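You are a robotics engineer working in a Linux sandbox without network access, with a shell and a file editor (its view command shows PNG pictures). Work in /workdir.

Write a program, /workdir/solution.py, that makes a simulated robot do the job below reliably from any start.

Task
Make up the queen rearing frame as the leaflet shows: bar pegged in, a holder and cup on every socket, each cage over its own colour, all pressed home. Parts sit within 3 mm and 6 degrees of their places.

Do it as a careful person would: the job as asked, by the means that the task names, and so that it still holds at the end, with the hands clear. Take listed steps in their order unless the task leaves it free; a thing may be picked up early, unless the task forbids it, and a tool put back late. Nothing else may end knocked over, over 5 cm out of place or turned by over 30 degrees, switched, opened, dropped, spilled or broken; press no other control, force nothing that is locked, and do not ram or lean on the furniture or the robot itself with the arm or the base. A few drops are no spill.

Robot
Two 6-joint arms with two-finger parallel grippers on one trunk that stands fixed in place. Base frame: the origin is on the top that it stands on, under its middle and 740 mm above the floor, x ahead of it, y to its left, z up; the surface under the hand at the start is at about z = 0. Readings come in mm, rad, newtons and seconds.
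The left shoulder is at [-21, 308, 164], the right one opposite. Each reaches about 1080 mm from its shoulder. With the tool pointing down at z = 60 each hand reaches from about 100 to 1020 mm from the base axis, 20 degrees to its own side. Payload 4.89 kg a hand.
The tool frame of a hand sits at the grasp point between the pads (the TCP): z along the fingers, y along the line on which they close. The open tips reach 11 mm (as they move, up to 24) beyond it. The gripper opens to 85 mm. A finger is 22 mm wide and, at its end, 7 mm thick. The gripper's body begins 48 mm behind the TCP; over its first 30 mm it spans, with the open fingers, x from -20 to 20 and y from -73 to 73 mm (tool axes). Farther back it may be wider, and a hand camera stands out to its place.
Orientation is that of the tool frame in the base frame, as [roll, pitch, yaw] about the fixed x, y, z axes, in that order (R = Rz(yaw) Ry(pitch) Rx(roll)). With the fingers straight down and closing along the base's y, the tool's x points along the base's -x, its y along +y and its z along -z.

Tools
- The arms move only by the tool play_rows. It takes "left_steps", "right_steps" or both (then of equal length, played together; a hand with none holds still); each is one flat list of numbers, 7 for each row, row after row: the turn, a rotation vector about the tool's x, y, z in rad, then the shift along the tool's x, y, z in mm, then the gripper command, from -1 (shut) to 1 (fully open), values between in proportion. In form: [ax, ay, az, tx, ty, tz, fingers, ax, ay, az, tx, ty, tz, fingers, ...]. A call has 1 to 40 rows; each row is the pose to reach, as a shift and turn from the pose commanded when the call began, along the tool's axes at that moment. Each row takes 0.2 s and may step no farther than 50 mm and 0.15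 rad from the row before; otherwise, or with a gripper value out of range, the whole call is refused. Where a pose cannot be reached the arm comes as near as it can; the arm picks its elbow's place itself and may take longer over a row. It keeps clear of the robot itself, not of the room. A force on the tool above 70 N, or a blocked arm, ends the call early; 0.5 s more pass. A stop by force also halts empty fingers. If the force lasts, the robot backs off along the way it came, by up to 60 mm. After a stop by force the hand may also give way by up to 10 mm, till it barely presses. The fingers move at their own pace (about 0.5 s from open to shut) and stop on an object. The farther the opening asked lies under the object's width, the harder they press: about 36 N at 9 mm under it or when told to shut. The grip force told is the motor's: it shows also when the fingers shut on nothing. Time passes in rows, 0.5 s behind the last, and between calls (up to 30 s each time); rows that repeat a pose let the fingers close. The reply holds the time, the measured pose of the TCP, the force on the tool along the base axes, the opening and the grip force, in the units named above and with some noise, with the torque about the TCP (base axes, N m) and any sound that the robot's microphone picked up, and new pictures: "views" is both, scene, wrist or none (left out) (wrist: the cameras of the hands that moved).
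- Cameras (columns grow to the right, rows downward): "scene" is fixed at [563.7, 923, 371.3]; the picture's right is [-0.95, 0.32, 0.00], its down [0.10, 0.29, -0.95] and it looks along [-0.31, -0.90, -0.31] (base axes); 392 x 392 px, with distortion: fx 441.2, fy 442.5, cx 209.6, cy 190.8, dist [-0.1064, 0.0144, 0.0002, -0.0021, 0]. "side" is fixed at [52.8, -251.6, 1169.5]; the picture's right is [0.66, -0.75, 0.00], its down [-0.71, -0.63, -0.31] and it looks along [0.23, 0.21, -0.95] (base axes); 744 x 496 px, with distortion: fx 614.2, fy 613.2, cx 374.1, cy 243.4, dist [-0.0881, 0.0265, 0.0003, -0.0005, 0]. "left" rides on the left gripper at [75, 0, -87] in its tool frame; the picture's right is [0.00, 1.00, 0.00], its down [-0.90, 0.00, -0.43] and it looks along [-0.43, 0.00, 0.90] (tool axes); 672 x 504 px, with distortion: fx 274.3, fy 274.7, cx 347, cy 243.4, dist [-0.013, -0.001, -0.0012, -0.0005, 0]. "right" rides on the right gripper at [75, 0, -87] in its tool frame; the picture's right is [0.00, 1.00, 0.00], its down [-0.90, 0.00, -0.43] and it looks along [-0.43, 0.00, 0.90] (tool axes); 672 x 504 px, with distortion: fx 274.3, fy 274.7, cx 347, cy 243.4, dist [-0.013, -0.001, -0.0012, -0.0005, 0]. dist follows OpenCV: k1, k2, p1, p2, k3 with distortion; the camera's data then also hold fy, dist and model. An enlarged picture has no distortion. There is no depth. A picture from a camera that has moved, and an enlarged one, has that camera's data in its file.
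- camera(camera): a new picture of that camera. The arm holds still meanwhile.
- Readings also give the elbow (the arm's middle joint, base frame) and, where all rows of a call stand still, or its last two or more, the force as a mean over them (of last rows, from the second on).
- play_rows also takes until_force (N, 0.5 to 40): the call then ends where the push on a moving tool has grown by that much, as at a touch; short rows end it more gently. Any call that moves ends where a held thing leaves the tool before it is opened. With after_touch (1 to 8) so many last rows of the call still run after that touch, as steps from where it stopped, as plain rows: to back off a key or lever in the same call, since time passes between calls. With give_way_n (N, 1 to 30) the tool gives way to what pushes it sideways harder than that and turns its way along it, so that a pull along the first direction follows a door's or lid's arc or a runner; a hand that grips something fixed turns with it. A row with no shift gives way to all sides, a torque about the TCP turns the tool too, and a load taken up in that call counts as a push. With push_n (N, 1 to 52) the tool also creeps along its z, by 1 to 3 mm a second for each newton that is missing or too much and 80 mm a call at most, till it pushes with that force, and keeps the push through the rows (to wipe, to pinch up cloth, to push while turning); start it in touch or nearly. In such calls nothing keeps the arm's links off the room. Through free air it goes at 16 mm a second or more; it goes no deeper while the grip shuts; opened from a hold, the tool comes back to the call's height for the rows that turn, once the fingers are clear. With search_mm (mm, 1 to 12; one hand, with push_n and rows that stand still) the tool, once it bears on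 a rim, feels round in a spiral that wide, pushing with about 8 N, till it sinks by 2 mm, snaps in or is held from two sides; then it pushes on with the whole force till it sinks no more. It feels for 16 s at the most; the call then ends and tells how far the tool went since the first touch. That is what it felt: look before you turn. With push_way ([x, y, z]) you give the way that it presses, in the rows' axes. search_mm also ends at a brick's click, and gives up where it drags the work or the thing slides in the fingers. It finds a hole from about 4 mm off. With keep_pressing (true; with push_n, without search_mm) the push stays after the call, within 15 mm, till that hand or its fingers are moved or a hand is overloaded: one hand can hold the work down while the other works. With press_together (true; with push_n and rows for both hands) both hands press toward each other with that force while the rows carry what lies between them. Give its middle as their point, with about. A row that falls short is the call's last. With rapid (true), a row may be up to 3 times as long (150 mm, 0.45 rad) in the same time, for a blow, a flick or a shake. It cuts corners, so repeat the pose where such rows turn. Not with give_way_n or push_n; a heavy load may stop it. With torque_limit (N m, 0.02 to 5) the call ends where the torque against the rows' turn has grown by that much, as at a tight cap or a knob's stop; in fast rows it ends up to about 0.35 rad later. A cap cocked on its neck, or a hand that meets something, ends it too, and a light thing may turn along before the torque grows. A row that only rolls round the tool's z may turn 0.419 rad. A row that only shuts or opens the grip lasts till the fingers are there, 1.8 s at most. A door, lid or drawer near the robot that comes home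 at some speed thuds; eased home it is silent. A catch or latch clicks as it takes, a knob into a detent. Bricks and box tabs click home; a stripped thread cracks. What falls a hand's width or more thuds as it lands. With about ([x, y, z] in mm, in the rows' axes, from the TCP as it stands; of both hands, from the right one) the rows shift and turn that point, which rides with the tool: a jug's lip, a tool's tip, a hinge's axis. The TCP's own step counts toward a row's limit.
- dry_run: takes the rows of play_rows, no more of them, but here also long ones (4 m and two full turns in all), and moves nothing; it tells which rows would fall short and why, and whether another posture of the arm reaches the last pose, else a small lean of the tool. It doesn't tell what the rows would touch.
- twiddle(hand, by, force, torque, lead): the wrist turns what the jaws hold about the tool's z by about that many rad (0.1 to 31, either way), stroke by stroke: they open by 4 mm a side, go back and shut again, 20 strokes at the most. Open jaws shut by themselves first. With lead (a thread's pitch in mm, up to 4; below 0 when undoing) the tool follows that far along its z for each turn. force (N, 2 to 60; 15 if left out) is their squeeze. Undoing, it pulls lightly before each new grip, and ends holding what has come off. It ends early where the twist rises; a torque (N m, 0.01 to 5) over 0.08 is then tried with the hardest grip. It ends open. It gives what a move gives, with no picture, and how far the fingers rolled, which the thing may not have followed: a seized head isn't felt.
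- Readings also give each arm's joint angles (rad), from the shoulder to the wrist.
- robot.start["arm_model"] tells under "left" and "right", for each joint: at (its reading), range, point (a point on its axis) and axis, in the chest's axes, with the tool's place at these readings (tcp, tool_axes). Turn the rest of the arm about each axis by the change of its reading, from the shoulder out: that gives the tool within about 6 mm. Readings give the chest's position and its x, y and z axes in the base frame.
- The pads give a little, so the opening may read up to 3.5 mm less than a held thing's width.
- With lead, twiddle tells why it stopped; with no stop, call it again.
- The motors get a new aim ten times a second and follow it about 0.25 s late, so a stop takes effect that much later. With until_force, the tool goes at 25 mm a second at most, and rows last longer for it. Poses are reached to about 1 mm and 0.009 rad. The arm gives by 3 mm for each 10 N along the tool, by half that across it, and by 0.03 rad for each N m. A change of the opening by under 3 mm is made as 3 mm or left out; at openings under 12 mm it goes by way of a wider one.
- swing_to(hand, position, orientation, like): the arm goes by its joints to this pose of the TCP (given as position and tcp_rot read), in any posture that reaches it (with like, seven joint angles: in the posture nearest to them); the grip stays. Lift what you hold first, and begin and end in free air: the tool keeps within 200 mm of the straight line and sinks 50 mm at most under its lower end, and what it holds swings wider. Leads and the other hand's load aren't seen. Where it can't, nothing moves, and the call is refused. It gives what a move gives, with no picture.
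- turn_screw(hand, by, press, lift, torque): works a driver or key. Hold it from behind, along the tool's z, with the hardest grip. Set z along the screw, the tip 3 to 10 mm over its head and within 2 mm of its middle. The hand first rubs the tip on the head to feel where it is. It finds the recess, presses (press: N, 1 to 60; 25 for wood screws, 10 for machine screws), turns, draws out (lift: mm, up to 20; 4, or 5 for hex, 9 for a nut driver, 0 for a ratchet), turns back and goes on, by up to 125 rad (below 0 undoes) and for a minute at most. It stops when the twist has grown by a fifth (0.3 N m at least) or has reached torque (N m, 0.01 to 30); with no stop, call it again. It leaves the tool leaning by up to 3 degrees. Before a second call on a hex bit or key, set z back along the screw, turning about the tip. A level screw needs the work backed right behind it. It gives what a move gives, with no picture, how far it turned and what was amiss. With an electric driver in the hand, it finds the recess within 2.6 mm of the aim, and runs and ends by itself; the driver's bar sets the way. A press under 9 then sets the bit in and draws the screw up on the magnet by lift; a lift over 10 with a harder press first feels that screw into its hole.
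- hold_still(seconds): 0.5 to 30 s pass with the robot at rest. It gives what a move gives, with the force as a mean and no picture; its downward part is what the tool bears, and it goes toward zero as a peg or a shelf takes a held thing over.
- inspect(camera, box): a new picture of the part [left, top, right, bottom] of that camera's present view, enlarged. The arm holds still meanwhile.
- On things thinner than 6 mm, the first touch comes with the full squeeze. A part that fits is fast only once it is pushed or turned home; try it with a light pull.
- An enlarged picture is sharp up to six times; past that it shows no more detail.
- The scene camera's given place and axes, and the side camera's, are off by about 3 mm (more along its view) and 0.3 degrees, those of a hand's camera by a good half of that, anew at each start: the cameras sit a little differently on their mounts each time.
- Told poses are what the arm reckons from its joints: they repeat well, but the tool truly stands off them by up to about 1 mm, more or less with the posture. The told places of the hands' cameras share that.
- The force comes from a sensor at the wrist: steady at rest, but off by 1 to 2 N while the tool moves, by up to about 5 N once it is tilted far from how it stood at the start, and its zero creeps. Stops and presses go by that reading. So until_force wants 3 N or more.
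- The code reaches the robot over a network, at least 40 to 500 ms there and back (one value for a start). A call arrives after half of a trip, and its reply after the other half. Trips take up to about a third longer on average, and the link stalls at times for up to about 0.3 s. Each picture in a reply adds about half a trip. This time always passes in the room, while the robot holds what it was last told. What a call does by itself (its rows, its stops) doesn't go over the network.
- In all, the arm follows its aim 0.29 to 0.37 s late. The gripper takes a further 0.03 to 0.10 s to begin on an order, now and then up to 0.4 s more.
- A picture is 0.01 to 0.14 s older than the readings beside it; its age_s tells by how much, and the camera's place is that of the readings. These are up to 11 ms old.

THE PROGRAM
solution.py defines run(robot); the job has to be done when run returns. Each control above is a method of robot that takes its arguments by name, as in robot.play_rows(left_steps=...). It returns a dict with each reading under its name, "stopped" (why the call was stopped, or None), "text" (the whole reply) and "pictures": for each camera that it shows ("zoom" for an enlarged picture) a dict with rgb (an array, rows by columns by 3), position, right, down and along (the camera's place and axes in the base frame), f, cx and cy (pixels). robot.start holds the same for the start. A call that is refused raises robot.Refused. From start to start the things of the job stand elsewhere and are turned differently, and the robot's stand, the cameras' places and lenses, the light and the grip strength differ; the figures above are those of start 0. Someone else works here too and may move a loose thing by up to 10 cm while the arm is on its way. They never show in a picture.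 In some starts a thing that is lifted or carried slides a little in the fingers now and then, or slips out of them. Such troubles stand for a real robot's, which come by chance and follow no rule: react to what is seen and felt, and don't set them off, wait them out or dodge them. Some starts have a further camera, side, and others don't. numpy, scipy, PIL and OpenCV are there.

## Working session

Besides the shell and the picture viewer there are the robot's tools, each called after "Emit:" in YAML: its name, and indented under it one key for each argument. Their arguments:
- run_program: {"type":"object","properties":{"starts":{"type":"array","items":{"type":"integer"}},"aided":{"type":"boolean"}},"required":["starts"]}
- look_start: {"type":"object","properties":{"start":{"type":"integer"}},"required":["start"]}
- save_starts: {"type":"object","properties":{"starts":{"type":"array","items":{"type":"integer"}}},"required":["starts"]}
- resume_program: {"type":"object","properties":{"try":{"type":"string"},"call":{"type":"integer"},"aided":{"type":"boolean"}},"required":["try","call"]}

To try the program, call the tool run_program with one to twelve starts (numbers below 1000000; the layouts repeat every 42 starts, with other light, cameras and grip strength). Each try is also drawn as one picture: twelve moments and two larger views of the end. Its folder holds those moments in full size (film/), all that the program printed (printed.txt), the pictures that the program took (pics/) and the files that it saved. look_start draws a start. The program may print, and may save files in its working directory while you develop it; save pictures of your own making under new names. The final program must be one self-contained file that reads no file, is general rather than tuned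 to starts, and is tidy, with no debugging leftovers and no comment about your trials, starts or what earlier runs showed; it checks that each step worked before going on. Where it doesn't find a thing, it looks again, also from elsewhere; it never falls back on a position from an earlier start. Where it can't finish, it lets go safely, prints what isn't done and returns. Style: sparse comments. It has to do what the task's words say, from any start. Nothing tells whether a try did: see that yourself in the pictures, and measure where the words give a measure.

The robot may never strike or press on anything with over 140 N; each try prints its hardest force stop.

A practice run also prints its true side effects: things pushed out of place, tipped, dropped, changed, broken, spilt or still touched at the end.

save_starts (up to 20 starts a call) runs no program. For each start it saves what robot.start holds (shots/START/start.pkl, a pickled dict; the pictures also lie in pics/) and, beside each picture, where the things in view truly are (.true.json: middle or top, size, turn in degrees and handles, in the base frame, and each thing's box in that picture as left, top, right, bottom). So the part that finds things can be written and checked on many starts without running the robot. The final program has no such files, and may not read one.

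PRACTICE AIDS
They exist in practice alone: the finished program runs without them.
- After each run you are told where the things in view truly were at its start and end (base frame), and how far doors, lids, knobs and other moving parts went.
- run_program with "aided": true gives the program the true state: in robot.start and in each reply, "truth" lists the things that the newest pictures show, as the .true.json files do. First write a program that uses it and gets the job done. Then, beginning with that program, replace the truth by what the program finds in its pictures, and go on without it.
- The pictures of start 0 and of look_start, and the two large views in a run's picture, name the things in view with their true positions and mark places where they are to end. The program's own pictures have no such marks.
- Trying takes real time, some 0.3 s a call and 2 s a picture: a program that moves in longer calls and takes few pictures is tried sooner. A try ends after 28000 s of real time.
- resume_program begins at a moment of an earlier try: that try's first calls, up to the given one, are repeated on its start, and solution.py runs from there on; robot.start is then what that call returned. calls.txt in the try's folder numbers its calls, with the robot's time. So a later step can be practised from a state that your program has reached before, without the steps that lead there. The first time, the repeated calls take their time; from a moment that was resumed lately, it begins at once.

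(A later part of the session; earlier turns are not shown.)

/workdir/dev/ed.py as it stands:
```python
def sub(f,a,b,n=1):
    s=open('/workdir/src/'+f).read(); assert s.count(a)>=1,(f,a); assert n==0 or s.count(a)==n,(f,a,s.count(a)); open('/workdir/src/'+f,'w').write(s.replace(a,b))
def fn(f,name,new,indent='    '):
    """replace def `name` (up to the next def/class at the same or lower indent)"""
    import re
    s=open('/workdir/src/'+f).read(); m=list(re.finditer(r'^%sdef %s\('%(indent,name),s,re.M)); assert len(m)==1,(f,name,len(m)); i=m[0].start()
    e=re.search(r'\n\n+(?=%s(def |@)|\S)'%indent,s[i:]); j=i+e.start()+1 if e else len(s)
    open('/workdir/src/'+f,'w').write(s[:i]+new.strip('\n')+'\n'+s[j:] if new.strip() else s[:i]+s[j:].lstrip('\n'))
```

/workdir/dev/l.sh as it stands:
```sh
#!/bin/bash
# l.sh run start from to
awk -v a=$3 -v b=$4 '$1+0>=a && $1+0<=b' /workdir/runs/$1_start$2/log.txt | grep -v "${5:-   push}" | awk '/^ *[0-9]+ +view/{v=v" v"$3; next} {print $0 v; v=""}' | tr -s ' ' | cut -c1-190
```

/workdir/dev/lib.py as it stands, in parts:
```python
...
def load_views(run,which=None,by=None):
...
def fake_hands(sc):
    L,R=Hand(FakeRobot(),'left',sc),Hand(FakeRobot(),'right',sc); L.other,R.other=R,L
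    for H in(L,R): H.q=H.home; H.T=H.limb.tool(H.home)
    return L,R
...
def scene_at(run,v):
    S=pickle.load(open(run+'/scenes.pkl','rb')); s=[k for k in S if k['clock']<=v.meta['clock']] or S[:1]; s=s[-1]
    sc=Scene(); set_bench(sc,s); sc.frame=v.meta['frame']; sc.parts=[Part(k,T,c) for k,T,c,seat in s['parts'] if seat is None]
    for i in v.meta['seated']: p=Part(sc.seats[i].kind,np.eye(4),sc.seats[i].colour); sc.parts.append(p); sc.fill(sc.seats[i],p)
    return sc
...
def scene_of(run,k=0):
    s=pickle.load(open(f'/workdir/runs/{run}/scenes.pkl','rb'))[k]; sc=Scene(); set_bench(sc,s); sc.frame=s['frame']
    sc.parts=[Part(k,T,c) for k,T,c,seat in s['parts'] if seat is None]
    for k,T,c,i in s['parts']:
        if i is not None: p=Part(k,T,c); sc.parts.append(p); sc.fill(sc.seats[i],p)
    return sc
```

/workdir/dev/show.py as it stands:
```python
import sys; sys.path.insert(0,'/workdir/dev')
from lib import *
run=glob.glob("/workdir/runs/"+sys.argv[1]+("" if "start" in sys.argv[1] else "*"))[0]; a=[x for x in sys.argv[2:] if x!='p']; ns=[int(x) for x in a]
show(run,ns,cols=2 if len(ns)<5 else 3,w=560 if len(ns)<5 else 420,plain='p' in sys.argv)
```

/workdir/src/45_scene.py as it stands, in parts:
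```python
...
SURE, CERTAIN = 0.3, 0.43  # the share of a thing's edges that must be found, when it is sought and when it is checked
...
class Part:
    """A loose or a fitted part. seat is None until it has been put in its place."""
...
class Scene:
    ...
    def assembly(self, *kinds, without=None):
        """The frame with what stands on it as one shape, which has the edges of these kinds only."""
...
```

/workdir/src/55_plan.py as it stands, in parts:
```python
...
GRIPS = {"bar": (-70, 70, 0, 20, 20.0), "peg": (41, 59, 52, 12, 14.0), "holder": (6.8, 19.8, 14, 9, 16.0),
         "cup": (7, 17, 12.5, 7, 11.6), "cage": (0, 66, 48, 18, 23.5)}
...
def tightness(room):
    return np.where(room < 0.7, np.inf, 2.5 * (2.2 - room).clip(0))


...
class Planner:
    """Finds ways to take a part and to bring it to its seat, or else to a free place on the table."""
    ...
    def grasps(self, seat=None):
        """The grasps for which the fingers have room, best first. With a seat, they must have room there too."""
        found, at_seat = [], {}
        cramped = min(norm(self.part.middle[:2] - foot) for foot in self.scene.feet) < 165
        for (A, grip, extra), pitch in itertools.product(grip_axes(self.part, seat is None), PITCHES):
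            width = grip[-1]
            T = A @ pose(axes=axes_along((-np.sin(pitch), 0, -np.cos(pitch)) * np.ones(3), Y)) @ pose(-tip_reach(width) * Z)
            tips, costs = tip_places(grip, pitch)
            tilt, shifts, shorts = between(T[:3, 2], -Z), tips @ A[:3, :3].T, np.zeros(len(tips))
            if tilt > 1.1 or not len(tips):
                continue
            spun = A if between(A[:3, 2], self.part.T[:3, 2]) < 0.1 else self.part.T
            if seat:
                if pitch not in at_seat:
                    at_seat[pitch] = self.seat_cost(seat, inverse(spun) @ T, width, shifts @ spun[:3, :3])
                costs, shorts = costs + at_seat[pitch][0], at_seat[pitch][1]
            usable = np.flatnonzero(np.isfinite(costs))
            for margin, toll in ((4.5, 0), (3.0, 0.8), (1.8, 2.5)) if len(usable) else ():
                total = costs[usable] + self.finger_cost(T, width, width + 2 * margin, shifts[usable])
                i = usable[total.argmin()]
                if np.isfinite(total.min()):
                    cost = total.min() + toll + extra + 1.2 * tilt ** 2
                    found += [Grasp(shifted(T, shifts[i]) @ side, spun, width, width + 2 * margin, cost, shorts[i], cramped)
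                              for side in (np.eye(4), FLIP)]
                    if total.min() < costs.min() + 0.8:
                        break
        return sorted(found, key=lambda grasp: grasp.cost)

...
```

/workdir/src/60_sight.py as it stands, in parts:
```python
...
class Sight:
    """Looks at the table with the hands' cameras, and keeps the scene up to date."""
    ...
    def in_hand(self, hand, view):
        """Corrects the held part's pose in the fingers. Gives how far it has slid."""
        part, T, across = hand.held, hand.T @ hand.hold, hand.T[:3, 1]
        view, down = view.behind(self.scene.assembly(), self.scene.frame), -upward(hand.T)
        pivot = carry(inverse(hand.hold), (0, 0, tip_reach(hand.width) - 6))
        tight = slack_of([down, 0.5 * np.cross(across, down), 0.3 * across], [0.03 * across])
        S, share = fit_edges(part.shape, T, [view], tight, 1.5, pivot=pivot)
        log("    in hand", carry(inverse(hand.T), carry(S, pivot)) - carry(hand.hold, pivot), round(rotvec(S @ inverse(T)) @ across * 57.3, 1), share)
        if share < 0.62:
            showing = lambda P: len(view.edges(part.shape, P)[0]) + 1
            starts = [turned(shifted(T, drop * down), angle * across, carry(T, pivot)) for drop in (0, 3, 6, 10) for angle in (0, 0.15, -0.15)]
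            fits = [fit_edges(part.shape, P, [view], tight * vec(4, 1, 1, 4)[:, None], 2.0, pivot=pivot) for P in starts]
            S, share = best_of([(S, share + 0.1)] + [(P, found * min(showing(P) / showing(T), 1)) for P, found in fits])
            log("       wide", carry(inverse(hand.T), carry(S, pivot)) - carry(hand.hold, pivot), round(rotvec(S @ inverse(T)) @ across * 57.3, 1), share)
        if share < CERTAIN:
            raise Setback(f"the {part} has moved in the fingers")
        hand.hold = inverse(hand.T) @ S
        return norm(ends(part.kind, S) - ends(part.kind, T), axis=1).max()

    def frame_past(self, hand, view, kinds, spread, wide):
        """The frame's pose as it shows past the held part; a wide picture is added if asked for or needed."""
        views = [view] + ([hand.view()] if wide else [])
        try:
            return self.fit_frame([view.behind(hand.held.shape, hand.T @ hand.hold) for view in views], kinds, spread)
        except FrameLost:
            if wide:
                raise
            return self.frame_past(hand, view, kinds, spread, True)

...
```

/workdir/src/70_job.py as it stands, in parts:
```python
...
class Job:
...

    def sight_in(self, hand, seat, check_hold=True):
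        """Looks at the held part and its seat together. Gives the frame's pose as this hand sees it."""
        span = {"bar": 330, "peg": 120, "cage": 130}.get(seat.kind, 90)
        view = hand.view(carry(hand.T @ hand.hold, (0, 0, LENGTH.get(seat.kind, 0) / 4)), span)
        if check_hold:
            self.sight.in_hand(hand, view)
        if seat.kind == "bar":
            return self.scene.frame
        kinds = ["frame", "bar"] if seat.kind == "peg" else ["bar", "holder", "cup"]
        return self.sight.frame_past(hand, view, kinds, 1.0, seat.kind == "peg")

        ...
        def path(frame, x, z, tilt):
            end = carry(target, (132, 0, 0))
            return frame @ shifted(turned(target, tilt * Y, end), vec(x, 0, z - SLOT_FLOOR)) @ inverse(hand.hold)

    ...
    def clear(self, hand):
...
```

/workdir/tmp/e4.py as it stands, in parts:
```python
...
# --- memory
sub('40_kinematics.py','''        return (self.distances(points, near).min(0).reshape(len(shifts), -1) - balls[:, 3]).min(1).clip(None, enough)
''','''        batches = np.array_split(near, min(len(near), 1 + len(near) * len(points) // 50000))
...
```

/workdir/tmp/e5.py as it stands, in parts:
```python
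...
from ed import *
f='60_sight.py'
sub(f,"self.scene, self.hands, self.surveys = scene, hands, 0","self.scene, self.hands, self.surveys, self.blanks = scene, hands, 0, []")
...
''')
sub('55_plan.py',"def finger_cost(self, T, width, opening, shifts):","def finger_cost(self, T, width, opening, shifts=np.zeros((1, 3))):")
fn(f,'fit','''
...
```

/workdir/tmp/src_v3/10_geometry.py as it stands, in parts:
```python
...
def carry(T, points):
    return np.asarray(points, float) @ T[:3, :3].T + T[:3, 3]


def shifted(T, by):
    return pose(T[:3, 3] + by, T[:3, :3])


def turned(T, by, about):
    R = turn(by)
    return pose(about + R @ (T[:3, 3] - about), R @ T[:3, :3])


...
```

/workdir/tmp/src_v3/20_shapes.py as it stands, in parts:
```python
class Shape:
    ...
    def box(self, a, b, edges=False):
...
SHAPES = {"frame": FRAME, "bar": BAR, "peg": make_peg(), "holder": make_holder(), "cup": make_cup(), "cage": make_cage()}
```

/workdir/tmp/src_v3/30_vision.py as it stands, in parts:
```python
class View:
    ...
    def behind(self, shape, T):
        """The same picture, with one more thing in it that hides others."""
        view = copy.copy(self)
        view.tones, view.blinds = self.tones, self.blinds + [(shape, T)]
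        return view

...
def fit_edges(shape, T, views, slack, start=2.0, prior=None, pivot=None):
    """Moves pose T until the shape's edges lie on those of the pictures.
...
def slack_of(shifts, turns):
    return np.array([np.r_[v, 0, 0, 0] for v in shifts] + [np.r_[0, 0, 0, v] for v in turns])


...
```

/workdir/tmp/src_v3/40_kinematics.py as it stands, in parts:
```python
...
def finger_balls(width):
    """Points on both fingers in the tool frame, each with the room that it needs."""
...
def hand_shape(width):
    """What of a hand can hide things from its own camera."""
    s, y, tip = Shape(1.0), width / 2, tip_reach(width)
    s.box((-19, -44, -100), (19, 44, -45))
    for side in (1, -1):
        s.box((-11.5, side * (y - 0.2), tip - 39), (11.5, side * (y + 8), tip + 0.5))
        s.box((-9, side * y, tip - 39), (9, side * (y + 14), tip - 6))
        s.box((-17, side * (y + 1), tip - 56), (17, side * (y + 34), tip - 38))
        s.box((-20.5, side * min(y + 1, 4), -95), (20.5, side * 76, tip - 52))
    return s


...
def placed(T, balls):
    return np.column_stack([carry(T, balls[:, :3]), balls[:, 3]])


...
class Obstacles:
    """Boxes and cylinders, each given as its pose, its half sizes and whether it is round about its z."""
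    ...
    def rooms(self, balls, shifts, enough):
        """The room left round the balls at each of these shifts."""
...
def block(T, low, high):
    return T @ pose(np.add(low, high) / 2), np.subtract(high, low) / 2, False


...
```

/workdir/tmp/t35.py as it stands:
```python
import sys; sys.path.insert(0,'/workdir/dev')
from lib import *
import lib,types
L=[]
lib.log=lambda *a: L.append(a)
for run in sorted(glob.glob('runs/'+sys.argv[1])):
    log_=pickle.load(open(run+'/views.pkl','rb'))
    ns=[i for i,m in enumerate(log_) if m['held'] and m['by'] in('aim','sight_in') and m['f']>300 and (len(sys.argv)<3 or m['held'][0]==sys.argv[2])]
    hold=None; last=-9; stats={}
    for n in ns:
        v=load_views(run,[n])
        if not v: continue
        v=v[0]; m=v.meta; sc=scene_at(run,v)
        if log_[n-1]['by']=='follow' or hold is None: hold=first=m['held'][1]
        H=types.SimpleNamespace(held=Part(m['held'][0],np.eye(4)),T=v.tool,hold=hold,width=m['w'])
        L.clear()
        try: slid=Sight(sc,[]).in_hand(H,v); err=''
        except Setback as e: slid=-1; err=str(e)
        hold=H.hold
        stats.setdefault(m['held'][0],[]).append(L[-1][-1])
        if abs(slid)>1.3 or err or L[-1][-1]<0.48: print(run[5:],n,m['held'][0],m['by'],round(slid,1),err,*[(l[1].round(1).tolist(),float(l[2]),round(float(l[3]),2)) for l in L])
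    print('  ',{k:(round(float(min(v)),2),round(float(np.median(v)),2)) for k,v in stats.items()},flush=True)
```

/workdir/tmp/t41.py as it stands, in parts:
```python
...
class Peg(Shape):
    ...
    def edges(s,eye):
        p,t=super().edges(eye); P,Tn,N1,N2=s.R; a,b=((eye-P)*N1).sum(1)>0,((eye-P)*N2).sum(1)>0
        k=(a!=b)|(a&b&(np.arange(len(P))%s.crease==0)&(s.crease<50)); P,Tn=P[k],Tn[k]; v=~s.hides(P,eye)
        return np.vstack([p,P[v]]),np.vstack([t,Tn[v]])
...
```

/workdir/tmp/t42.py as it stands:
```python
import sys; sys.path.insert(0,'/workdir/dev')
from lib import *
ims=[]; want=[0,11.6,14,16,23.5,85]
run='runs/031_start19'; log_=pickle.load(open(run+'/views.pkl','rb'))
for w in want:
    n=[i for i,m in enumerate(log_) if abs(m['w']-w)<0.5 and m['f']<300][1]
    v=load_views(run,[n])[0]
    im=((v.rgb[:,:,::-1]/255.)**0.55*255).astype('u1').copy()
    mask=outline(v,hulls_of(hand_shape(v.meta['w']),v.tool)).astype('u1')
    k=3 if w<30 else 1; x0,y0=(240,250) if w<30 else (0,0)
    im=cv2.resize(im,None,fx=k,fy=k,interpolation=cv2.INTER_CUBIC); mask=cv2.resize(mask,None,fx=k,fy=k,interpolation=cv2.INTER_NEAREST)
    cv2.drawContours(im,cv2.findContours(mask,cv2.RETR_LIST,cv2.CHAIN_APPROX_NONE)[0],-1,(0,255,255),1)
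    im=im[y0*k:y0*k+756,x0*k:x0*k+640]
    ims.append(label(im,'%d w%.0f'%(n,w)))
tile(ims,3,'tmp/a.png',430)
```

View /workdir/tmp/a.png

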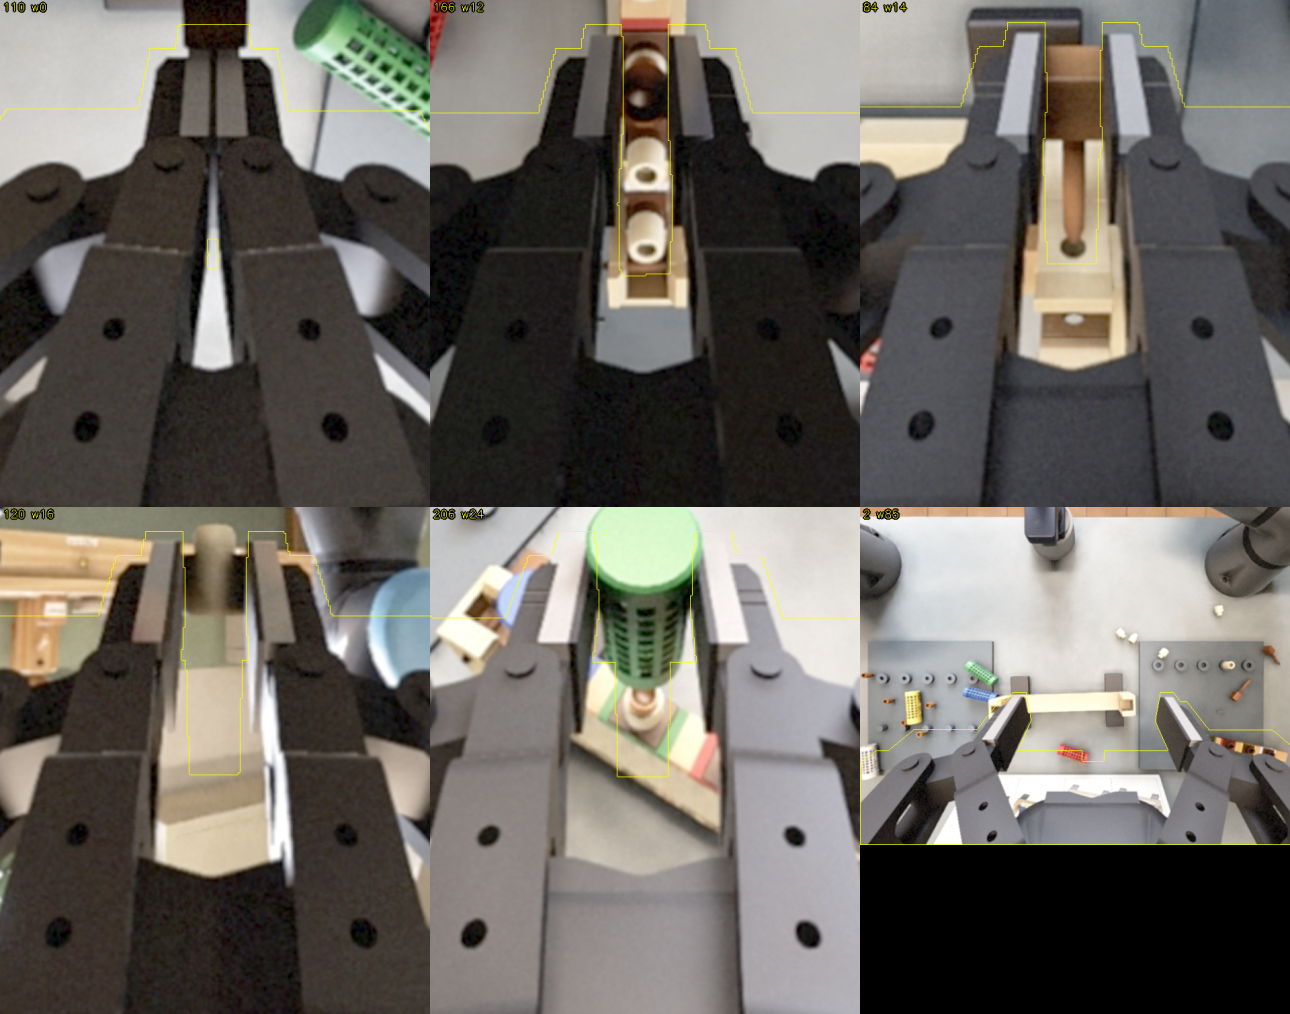

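```bash
cd /workdir && cat > tmp/t43.py <<'E'
import sys; sys.path.insert(0,'/workdir/dev')
from lib import *
import lib,types,collections
L=[]; lib.log=lambda *a: L.append(a)
R=collections.defaultdict(list)
for run in sorted(glob.glob('runs/031*'))[:int(sys.argv[1])]:
    log_=pickle.load(open(run+'/views.pkl','rb'))
    ns=[i for i,m in enumerate(log_) if m['held'] and m['by']=='sight_in' and m['f']>300 and log_[i-1]['by']!='sight_in' and not(log_[i-1]['by']=='frame_past' and log_[i-2]['by']=='sight_in')]
    for v in load_views(run,ns):
        m=v.meta; sc=scene_at(run,v); k=m['held'][0]
        if k=='bar': continue
        H=types.SimpleNamespace(held=Part(k,np.eye(4)),T=v.tool,hold=m['held'][1],width=m['w']); S=Sight(sc,[]); L.clear()
        try:
            S.in_hand(H,v); a=L[0][-1]; w=v.behind(SHAPES[k],H.T@H.hold); kinds=["frame","bar"] if k=='peg' else ["bar","holder","cup"]
            n=len(w.edges(sc.assembly(*kinds),sc.frame)[0])
            F=fit_edges(sc.assembly(*kinds),sc.frame,[w],slack_of([X,Y,0.5*Z],[Z/150]),1.5); R[k].append((a,F[1],n))
        except Setback as e: print(run,v.number,e)
for k,v in R.items(): print(k,len(v),np.percentile(v,[0,10,50],axis=0).T.round(2).tolist())
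E
python3 tmp/t43.py 6; python3 - <<'E'
import sys; sys.path.insert(0,'dev')
from ed import *
sub('40_kinematics.py','s.box((-19, -44, -100), (19, 44, -45))','s.box((-19, -44, -100), (19, 44, -54))')
sub('40_kinematics.py','side * min(y + 1, 4), -95)','side * min(y + 1.3, 15), -95)')
E
python3 tmp/t43.py 6; python3 tmp/t42.py
```

```text
peg 12 [[0.53, 0.56, 0.65], [0.0, 0.0, 0.0], [6.0, 9.5, 19.0]]
holder 30 [[0.57, 0.67, 0.75], [0.53, 0.63, 0.7], [82.0, 228.4, 394.0]]
cup 30 [[0.45, 0.46, 0.56], [0.6, 0.62, 0.69], [256.0, 304.7, 523.5]]
cage 30 [[0.57, 0.59, 0.71], [0.52, 0.58, 0.68], [80.0, 95.6, 529.0]]
peg 12 [[0.53, 0.56, 0.65], [0.29, 0.54, 0.76], [44.0, 51.1, 63.0]]
holder 30 [[0.57, 0.67, 0.75], [0.53, 0.63, 0.7], [82.0, 234.4, 394.0]]
cup 30 [[0.45, 0.46, 0.56], [0.6, 0.62, 0.69], [256.0, 304.7, 523.5]]
cage 30 [[0.57, 0.6, 0.71], [0.52, 0.58, 0.68], [115.0, 167.7, 542.5]]
```

View /workdir/tmp/a.png

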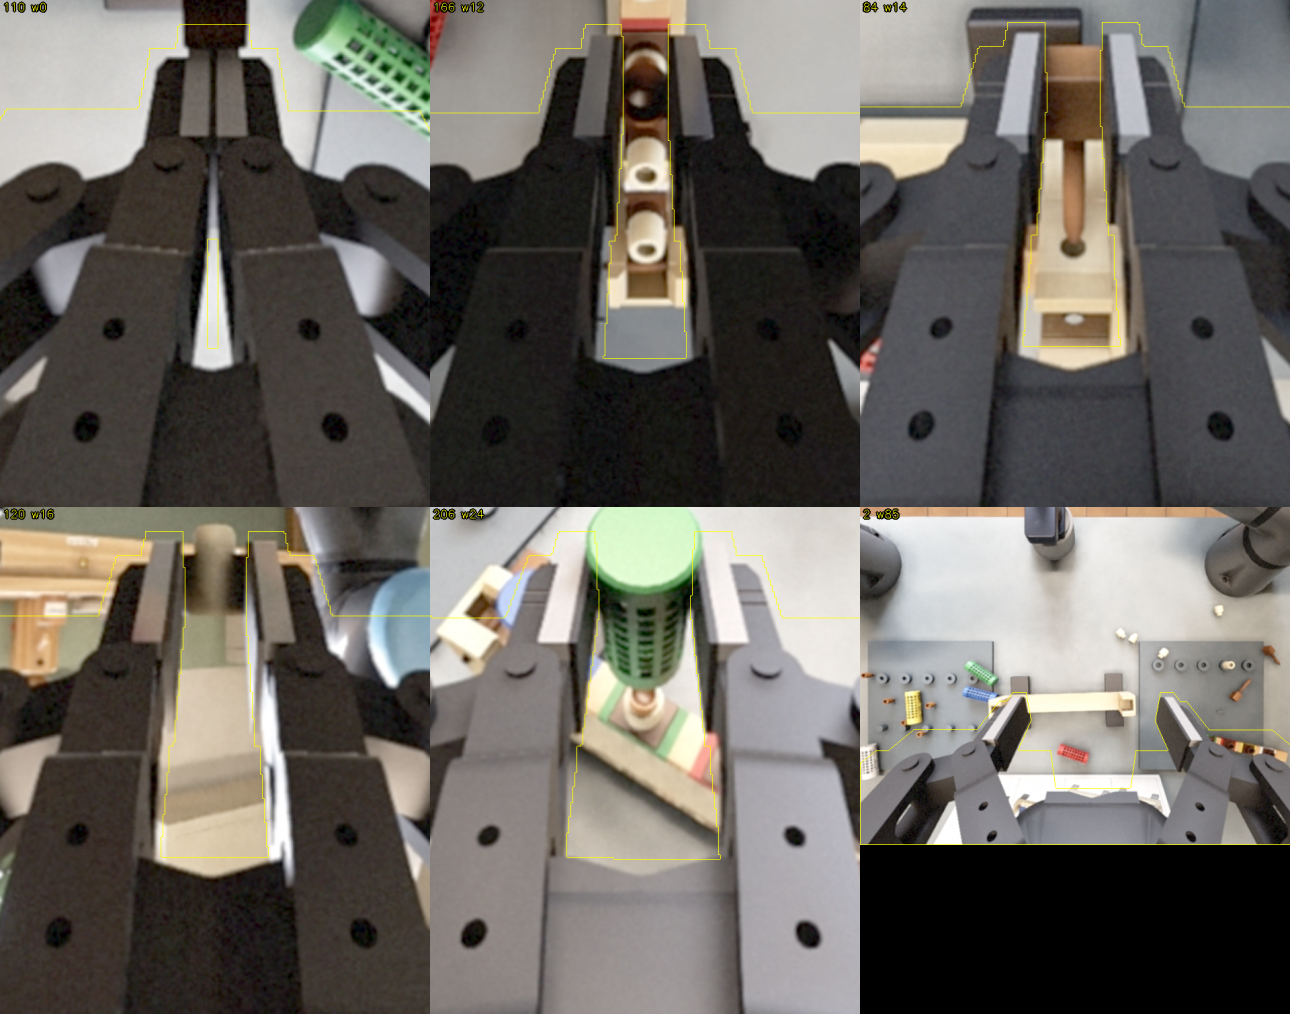

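```bash
cd /workdir && dev/l.sh 031 5 440 470; grep -n "patch orange \[40" -A1 runs/031_start5/log.txt | head -4 | cut -c1-150; dev/l.sh 031 5 805 850;  dev/l.sh 031 5 1160 1200; echo; dev/l.sh 031 24 1905 2020; echo; dev/l.sh 031 18 770 800; dev/l.sh 031 18 975 1000;  dev/l.sh 031 18 1100 1120
```

```text
 450 frame [-0.1 0.1 -0.1] -0.26 0.73 v91 v92
 450 TAP 0.36 2.50 1.00
 454 SEAT the peg at the blue end 1 MB 266 cpu 51
 454 direct inf
 454 staging 5.39
 454 pick peg [405.2 406.5 15.7] [-0.1 -1. -0.1] left tool [-0. -0.2 -1. ] hold [1. 0. 0.3] [-31.8 0. 12.3] open 9.00 short 0.00
 462 follow [-0.6 -0.5 -0.1] 2.00 0.72 v93
 467 follow [-0.1 0.2 0.1] 0.20 0.66 v94
50: 197   patch orange [404. 399.] 281 [('cup', 0.34, 0.79), ('peg', 0.51, 0.8)]
51- 197      -> peg [405.2 406.5  15.7] [-0.1 -1.  -0.1]
--
200: 487   patch orange [405. 400.] 263 [('cup', 0.32, 0.82), ('peg', 0.4, 0.79)]
 809 PRESS holder 0.10 9.50 snap
 811 SEAT the holder on red 1 MB 266 cpu 87
 811 direct inf
 811 direct inf
 811 direct inf
 811 staging 7.92
 811 pick holder [233.4 344.4 16.2] [-0.5 0.9 0. ] left tool [-0.3 0.4 -0.9] hold [0.9 0. 0.5] [-15.3 0. 13.9] open 9.00 short 0.00
 824 follow [-5.1 4. 0. ] 3.60 0.17 v137
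 824 SETBACK the holder is not where it was
 833 patch white [319. 498.] 215 [('holder', 0.0, 0.0), ('cage', 0.0, 0.0)] v138 v139 v140 v141
 846 patch white [224. 342.] 86 [('holder', 0.79, 0.77), ('cage', 0.0, 0.0)] v142 v143
 846 -> holder [222.4 343.4 8.1] [0.2 0.9 0.3]
1167 PRESS holder 0.30 9.30 snap
1168 SEAT the holder on white 1 MB 266 cpu 134
1168 direct inf
1168 staging 18.47
1168 pick holder [222.4 343.4 8.1] [0.2 0.9 0.3] left tool [-0.2 0.3 -0.9] hold [ 0. 1. -0.] [ -7.9 -10.5 22.7] open 9.00 short 0.00
1179 follow [ 0.2 -0. 0. ] 0.20 0.07 v178
1179 SETBACK the holder is not where it was
1190 patch white [190. 349.] 108 [('holder', 0.82, 0.9), ('cage', 0.0, 0.0)] v179 v180 v181 v182
1190 -> holder [190.4 347.8 8.1] [-0.1 1. 0. ]
1200 patch white [149. 348.] 108 [('holder', 0.0, 0.0), ('cage', 0.0, 0.0)] v183 v184
1200 SEAT the holder on white 2 MB 266 cpu 142
1200 direct inf
1200 staging 9.01
1200 pick holder [190.4 347.8 8.1] [-0.1 1. 0. ] left tool [-0.1 0.7 -0.7] hold [-0.7 -0. 0.7] [16.5 -0. 10.3] open 9.00 short 0.00

1919 PRESS cage 0.90 28.10 snap
1921 SEAT the cage on red 1 MB 263 cpu 149
1921 direct 4.41
1921 pick red cage [ 482.1 -245.6 19.5] [-0.3 0.9 -0.3] right tool [ 0.1 -0.7 -0.7] hold [ 0.9 0. -0.5] [-39.6 -0. 41.9] open 9.00 short 0
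1932 follow [ 2.1 -1.2 -0. ] 0.60 0.06 v187
1932 SETBACK the red cage is not where it was
1946 patch red [ 519. -226.] 552 [('cage', 0.46, 0.67)] v188 v189 v190 v191
1946 -> red cage [ 524.1 -231. 12.8] [-0.3 0.9 -0. ]
1946 SEAT the cage on red 2 MB 263 cpu 155
1946 direct 7.44
1946 pick red cage [ 524.1 -231. 12.8] [-0.3 0.9 -0. ] right tool [ 0.3 -0.5 -0.8] hold [ 0.9 -0. -0.5] [-41.6 0. 46.5] open 9.00 short 0
1956 follow [-2. -1.6 0.7] 2.70 0.68 v192
1964 follow [0.1 0.1 0.3] 0.20 0.71 v193
1973 grip [0.5 0. 0.4] 23.70 [-1. -2.6 -0.8]
1981 in hand [ 0.1 -0.1 -0.5] -0.20 0.30 v194
1981 wide [ 0.1 -0.1 -0.5] -0.20 0.40
1981 SETBACK the red cage has moved in the fingers

 772 follow [-0.2 -0. 0.2] 0.20 0.78 v118
 777 follow [-0.2 0. 0. ] 0.30 0.83 v119
 785 grip [ 0.4 -0. -0.6] 15.60 [2. 0.6 0.6]
 787 SETBACK the holder is not in the fingers
 798 patch white [483. 368.] 123 [('holder', 0.71, 0.93), ('cage', 0.0, 0.0)] v120 v121 v122 v123
 798 -> holder [482.7 369.7 16.6] [ 0.6 -0.8 0. ]
 798 SEAT the holder on green 3 MB 265 cpu 91
 798 direct inf
 798 direct 7.30
 798 direct inf
 798 direct inf
 798 pick holder [482.7 369.7 16.6] [ 0.6 -0.8 0. ] left tool [-0.4 0.6 -0.7] hold [-0.7 -0. -0.7] [ 5.9 0. 31.2] open 9.00 short 2.00
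 980 follow [ 0.2 -0.1 0. ] 0.30 0.82 v141
 988 grip [-0.5 -0. 0.1] 16.10 [1.6 0.1 0.2]
 995 SETBACK the holder is not in the fingers
1105 follow [ 0. 0.2 -0.3] 0.20 0.85 v153
1113 grip [0.2 0. 0.6] 20.90 [-0.7 -0.9 0. ]
1115 staging to [484.5 373.4 36.1] [-0. -0. -1.]
1118 SETBACK the holder is not in the fingers
```

```bash
cd /workdir && python3 dev/show.py 031_start24 187 193 194; dev/l.sh 031 24 1981 2060 | head -20
```

```text
1981 in hand [ 0.1 -0.1 -0.5] -0.20 0.30 v194
1981 wide [ 0.1 -0.1 -0.5] -0.20 0.40
1981 SETBACK the red cage has moved in the fingers
2022 patch red [ 520. -227.] 574 [('cage', 0.47, 0.68)] v195 v196 v197 v198
2022 -> red cage [ 523.9 -231.3 13. ] [-0.3 1. -0. ]
2033 patch white [ 314. -108.] 141 [('holder', 0.0, 0.0), ('cage', 0.0, 0.0)] v199 v200
2042 patch white [431. 54.] 167 [('holder', 0.0, 0.0), ('cage', 0.0, 0.0)] v201 v202
2042 SEAT the cage on red 3 MB 263 cpu 166
2042 direct 7.36
2042 pick red cage [ 523.9 -231.3 13. ] [-0.3 1. -0. ] right tool [ 0.3 -0.5 -0.8] hold [ 0.9 -0. -0.5] [-41.6 0. 46.5] open 9.00 short 0
2054 follow [-1.4 -0.7 0.5] 2.00 0.77 v203
```

View /workdir/tmp/a.png

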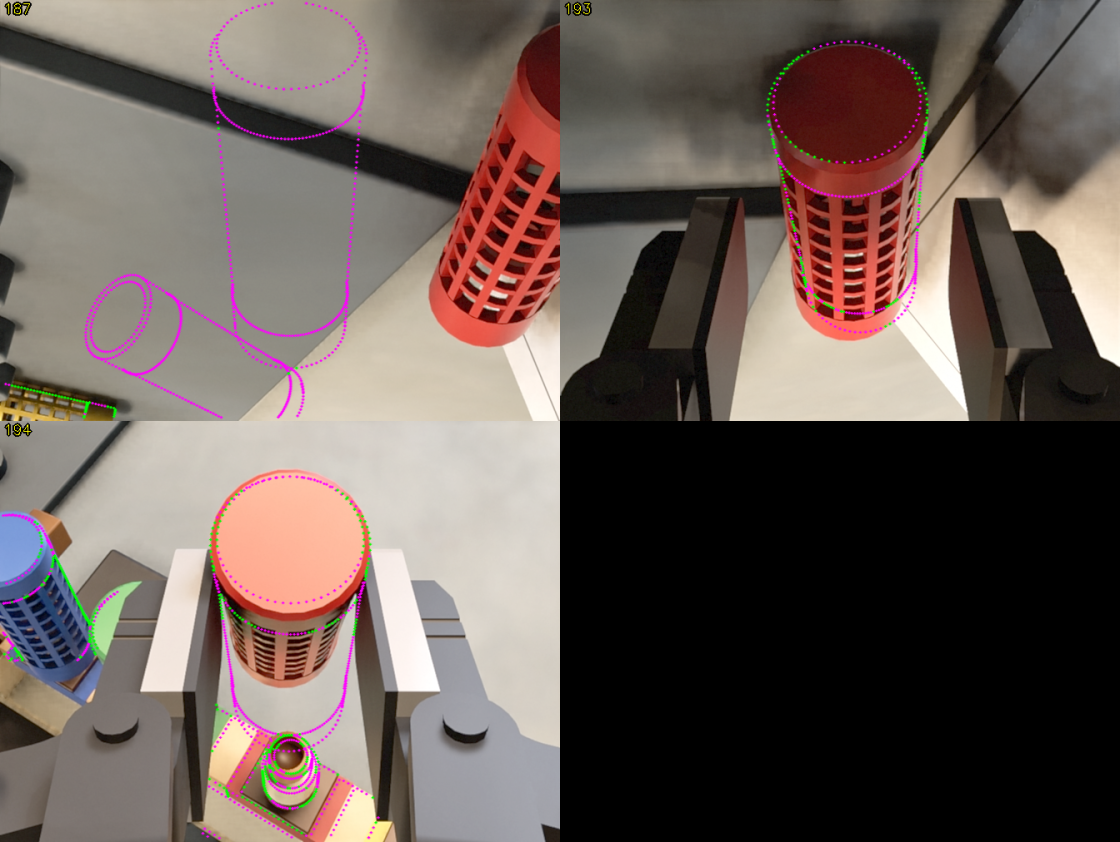

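```bash
cd /workdir && python3 tmp/t35.py '031_start[12]*' > tmp/o1.txt; python3 - <<'E'
import sys; sys.path.insert(0,'dev')
from ed import *
sub('60_sight.py','''            starts = [turned(shifted(T, drop * down), angle * across, carry(T, pivot)) for drop in (0, 3, 6, 10) for angle in (0, 0.15, -0.15)]
''','''            angles = np.arange(-2, 3) * 0.15 if share < CERTAIN else (0, 0.15, -0.15)
            starts = [turned(shifted(T, drop * down), angle * across, carry(T, pivot)) for drop in (0, 3, 6, 10) for angle in angles]
''')
sub('55_plan.py','''            usable = np.flatnonzero(np.isfinite(costs))
''','''            if self.part.kind == "peg" and width < GRIPS["peg"][-1]:
                head = Obstacles([block(self.part.T, *self.part.shape.boxes[0])])
                costs = costs + tightness(head.rooms(placed(T, finger_balls(width)), shifts, 2.5))
            usable = np.flatnonzero(np.isfinite(costs))
''')
E
python3 tmp/t35.py '031_start[12]*' > tmp/o2.txt; diff tmp/o1.txt tmp/o2.txt | cut -c1-170; grep -v "^  " tmp/o2.txt | cut -c5-150 | head -40; cat > tmp/t44.py <<'E'
import sys; sys.path.insert(0,'/workdir/dev')
from lib import *
sc=scene_of('031_start5'); H=fake_hands(sc)
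for p in sc.parts:
    if p.kind=='peg':
        G=Planner(sc,p).grasps(); print(p.middle,[(g.width,round(float(g.cost),1),g.hold[:3,3].round().tolist()) for g in G if g.width<7][:8:2])
E
python3 tmp/t44.py
```

```text
start10 80 peg aim 2.4  ([0.1, 0.2, 0.6], 1.8, 0.59) ([0.1, 0.2, 0.6], 1.8, 0.69)
start10 99 peg sight_in 1.6  ([0.4, -0.0, 1.0], 0.6, 0.55) ([0.4, -0.0, 1.0], 0.6, 0.65)
start10 101 peg sight_in 6.3  ([0.0, -0.1, 0.2], -0.3, 0.39) ([-1.0, 0.1, 4.1], -10.8, 0.6)
start10 200 cage aim 1.7  ([0.1, -0.1, -0.2], -0.0, 0.41) ([1.1, -0.1, -1.3], -0.6, 0.66)
start15 105 peg sight_in 2.8  ([-0.2, -0.0, -0.2], -2.7, 0.74)
start16 78 peg aim 4.3  ([0.1, -0.3, 0.4], 0.7, 0.42) ([-0.1, -0.2, 0.0], 4.4, 0.55)
start16 130 holder aim 1.4  ([0.3, 0.0, -1.3], -0.5, 0.83)
start16 172 cup aim 1.3  ([-0.4, -0.3, 1.2], 0.2, 0.57) ([-0.4, -0.3, 1.2], 0.2, 0.67)
start16 178 cup aim 2.4  ([0.4, -0.1, 0.7], 1.1, 0.42) ([-0.4, -0.2, 2.3], -0.2, 0.64)
start16 210 cage aim 1.7  ([0.8, -0.3, 0.1], 1.3, 0.68)
start18 208 cage aim 3.0  ([-0.7, -0.2, -0.1], -2.7, 0.6) ([-0.7, -0.2, -0.1], -2.7, 0.7)
start19 81 peg aim 1.5  ([0.0, -0.0, 0.1], 1.4, 0.78)
start19 94 peg aim 3.4  ([-0.2, 0.3, 0.3], -0.1, 0.57) ([-2.1, 0.3, 2.6], -1.6, 0.7)
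start19 102 peg sight_in 4.0  ([-0.0, 0.1, 0.1], 0.7, 0.57) ([-1.7, 0.4, 2.4], 1.0, 0.67)
start19 177 cup aim 3.2  ([0.2, 0.0, 0.7], 0.0, 0.29) ([-0.2, -0.0, 3.2], -0.1, 0.67)
start19 191 cage aim 1.3  ([-0.7, 0.2, -0.9], 0.5, 0.7)
start22 84 peg sight_in 1.5  ([-0.2, -0.0, -0.9], -0.6, 0.66)
start22 180 cage aim 1.3  ([0.9, 0.1, -0.5], 0.9, 0.48) ([0.9, 0.1, -0.5], 0.9, 0.58)
start22 182 cage sight_in 1.4  ([1.0, 0.1, -0.9], -0.1, 0.6) ([1.0, 0.1, -0.9], -0.1, 0.7)
start24 194 cage aim -1 the cage has moved in the fingers ([0.1, -0.1, -0.5], -0.2, 0.29) ([0.1, -0.1, -0.5], -0.2, 0.39)
[339.85 489.57  15.02] [(6.0, 3.6, [-26.0, 0.0, 19.0]), (6.0, 3.7, [-24.0, 0.0, 28.0]), (6.0, 3.8, [-25.0, 0.0, 14.0]), (6.0, 4.7, [-20.0, -0.0, 10.0])]
[405.21 406.5   15.72] [(6.0, 3.6, [-26.0, -0.0, 19.0]), (6.0, 3.6, [-26.0, -0.0, 14.0]), (6.0, 3.7, [-24.0, 0.0, 28.0]), (6.0, 5.0, [-24.0, 0.0, 9.0])]
```

```bash
cd /workdir; wc -l src/*.py; cat build.sh
```

```text
    94 src/10_geometry.py
   236 src/20_shapes.py
   144 src/30_vision.py
   108 src/35_chart.py
   156 src/40_kinematics.py
   257 src/45_scene.py
    87 src/47_closeup.py
   260 src/50_hand.py
   228 src/55_plan.py
   219 src/60_sight.py
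   389 src/70_job.py
  2178 total
#!/bin/bash
# build.sh dev|final
cd /workdir
python3 - "$@" <<'PY'
import glob,re,sys
s="\n\n\n".join(open(f).read().strip("\n") for f in sorted(glob.glob('src/*.py')))+"\n"
if sys.argv[1]=='dev': s+=open('dev/log.py').read()+"".join(open(f).read() for f in sys.argv[2:])
else:
    s="".join(l for l in s.splitlines(True) if not re.match(r'\s*(log|keep)\(',l))
open('solution.py','w').write(s); compile(s,'solution.py','exec')
PY
```

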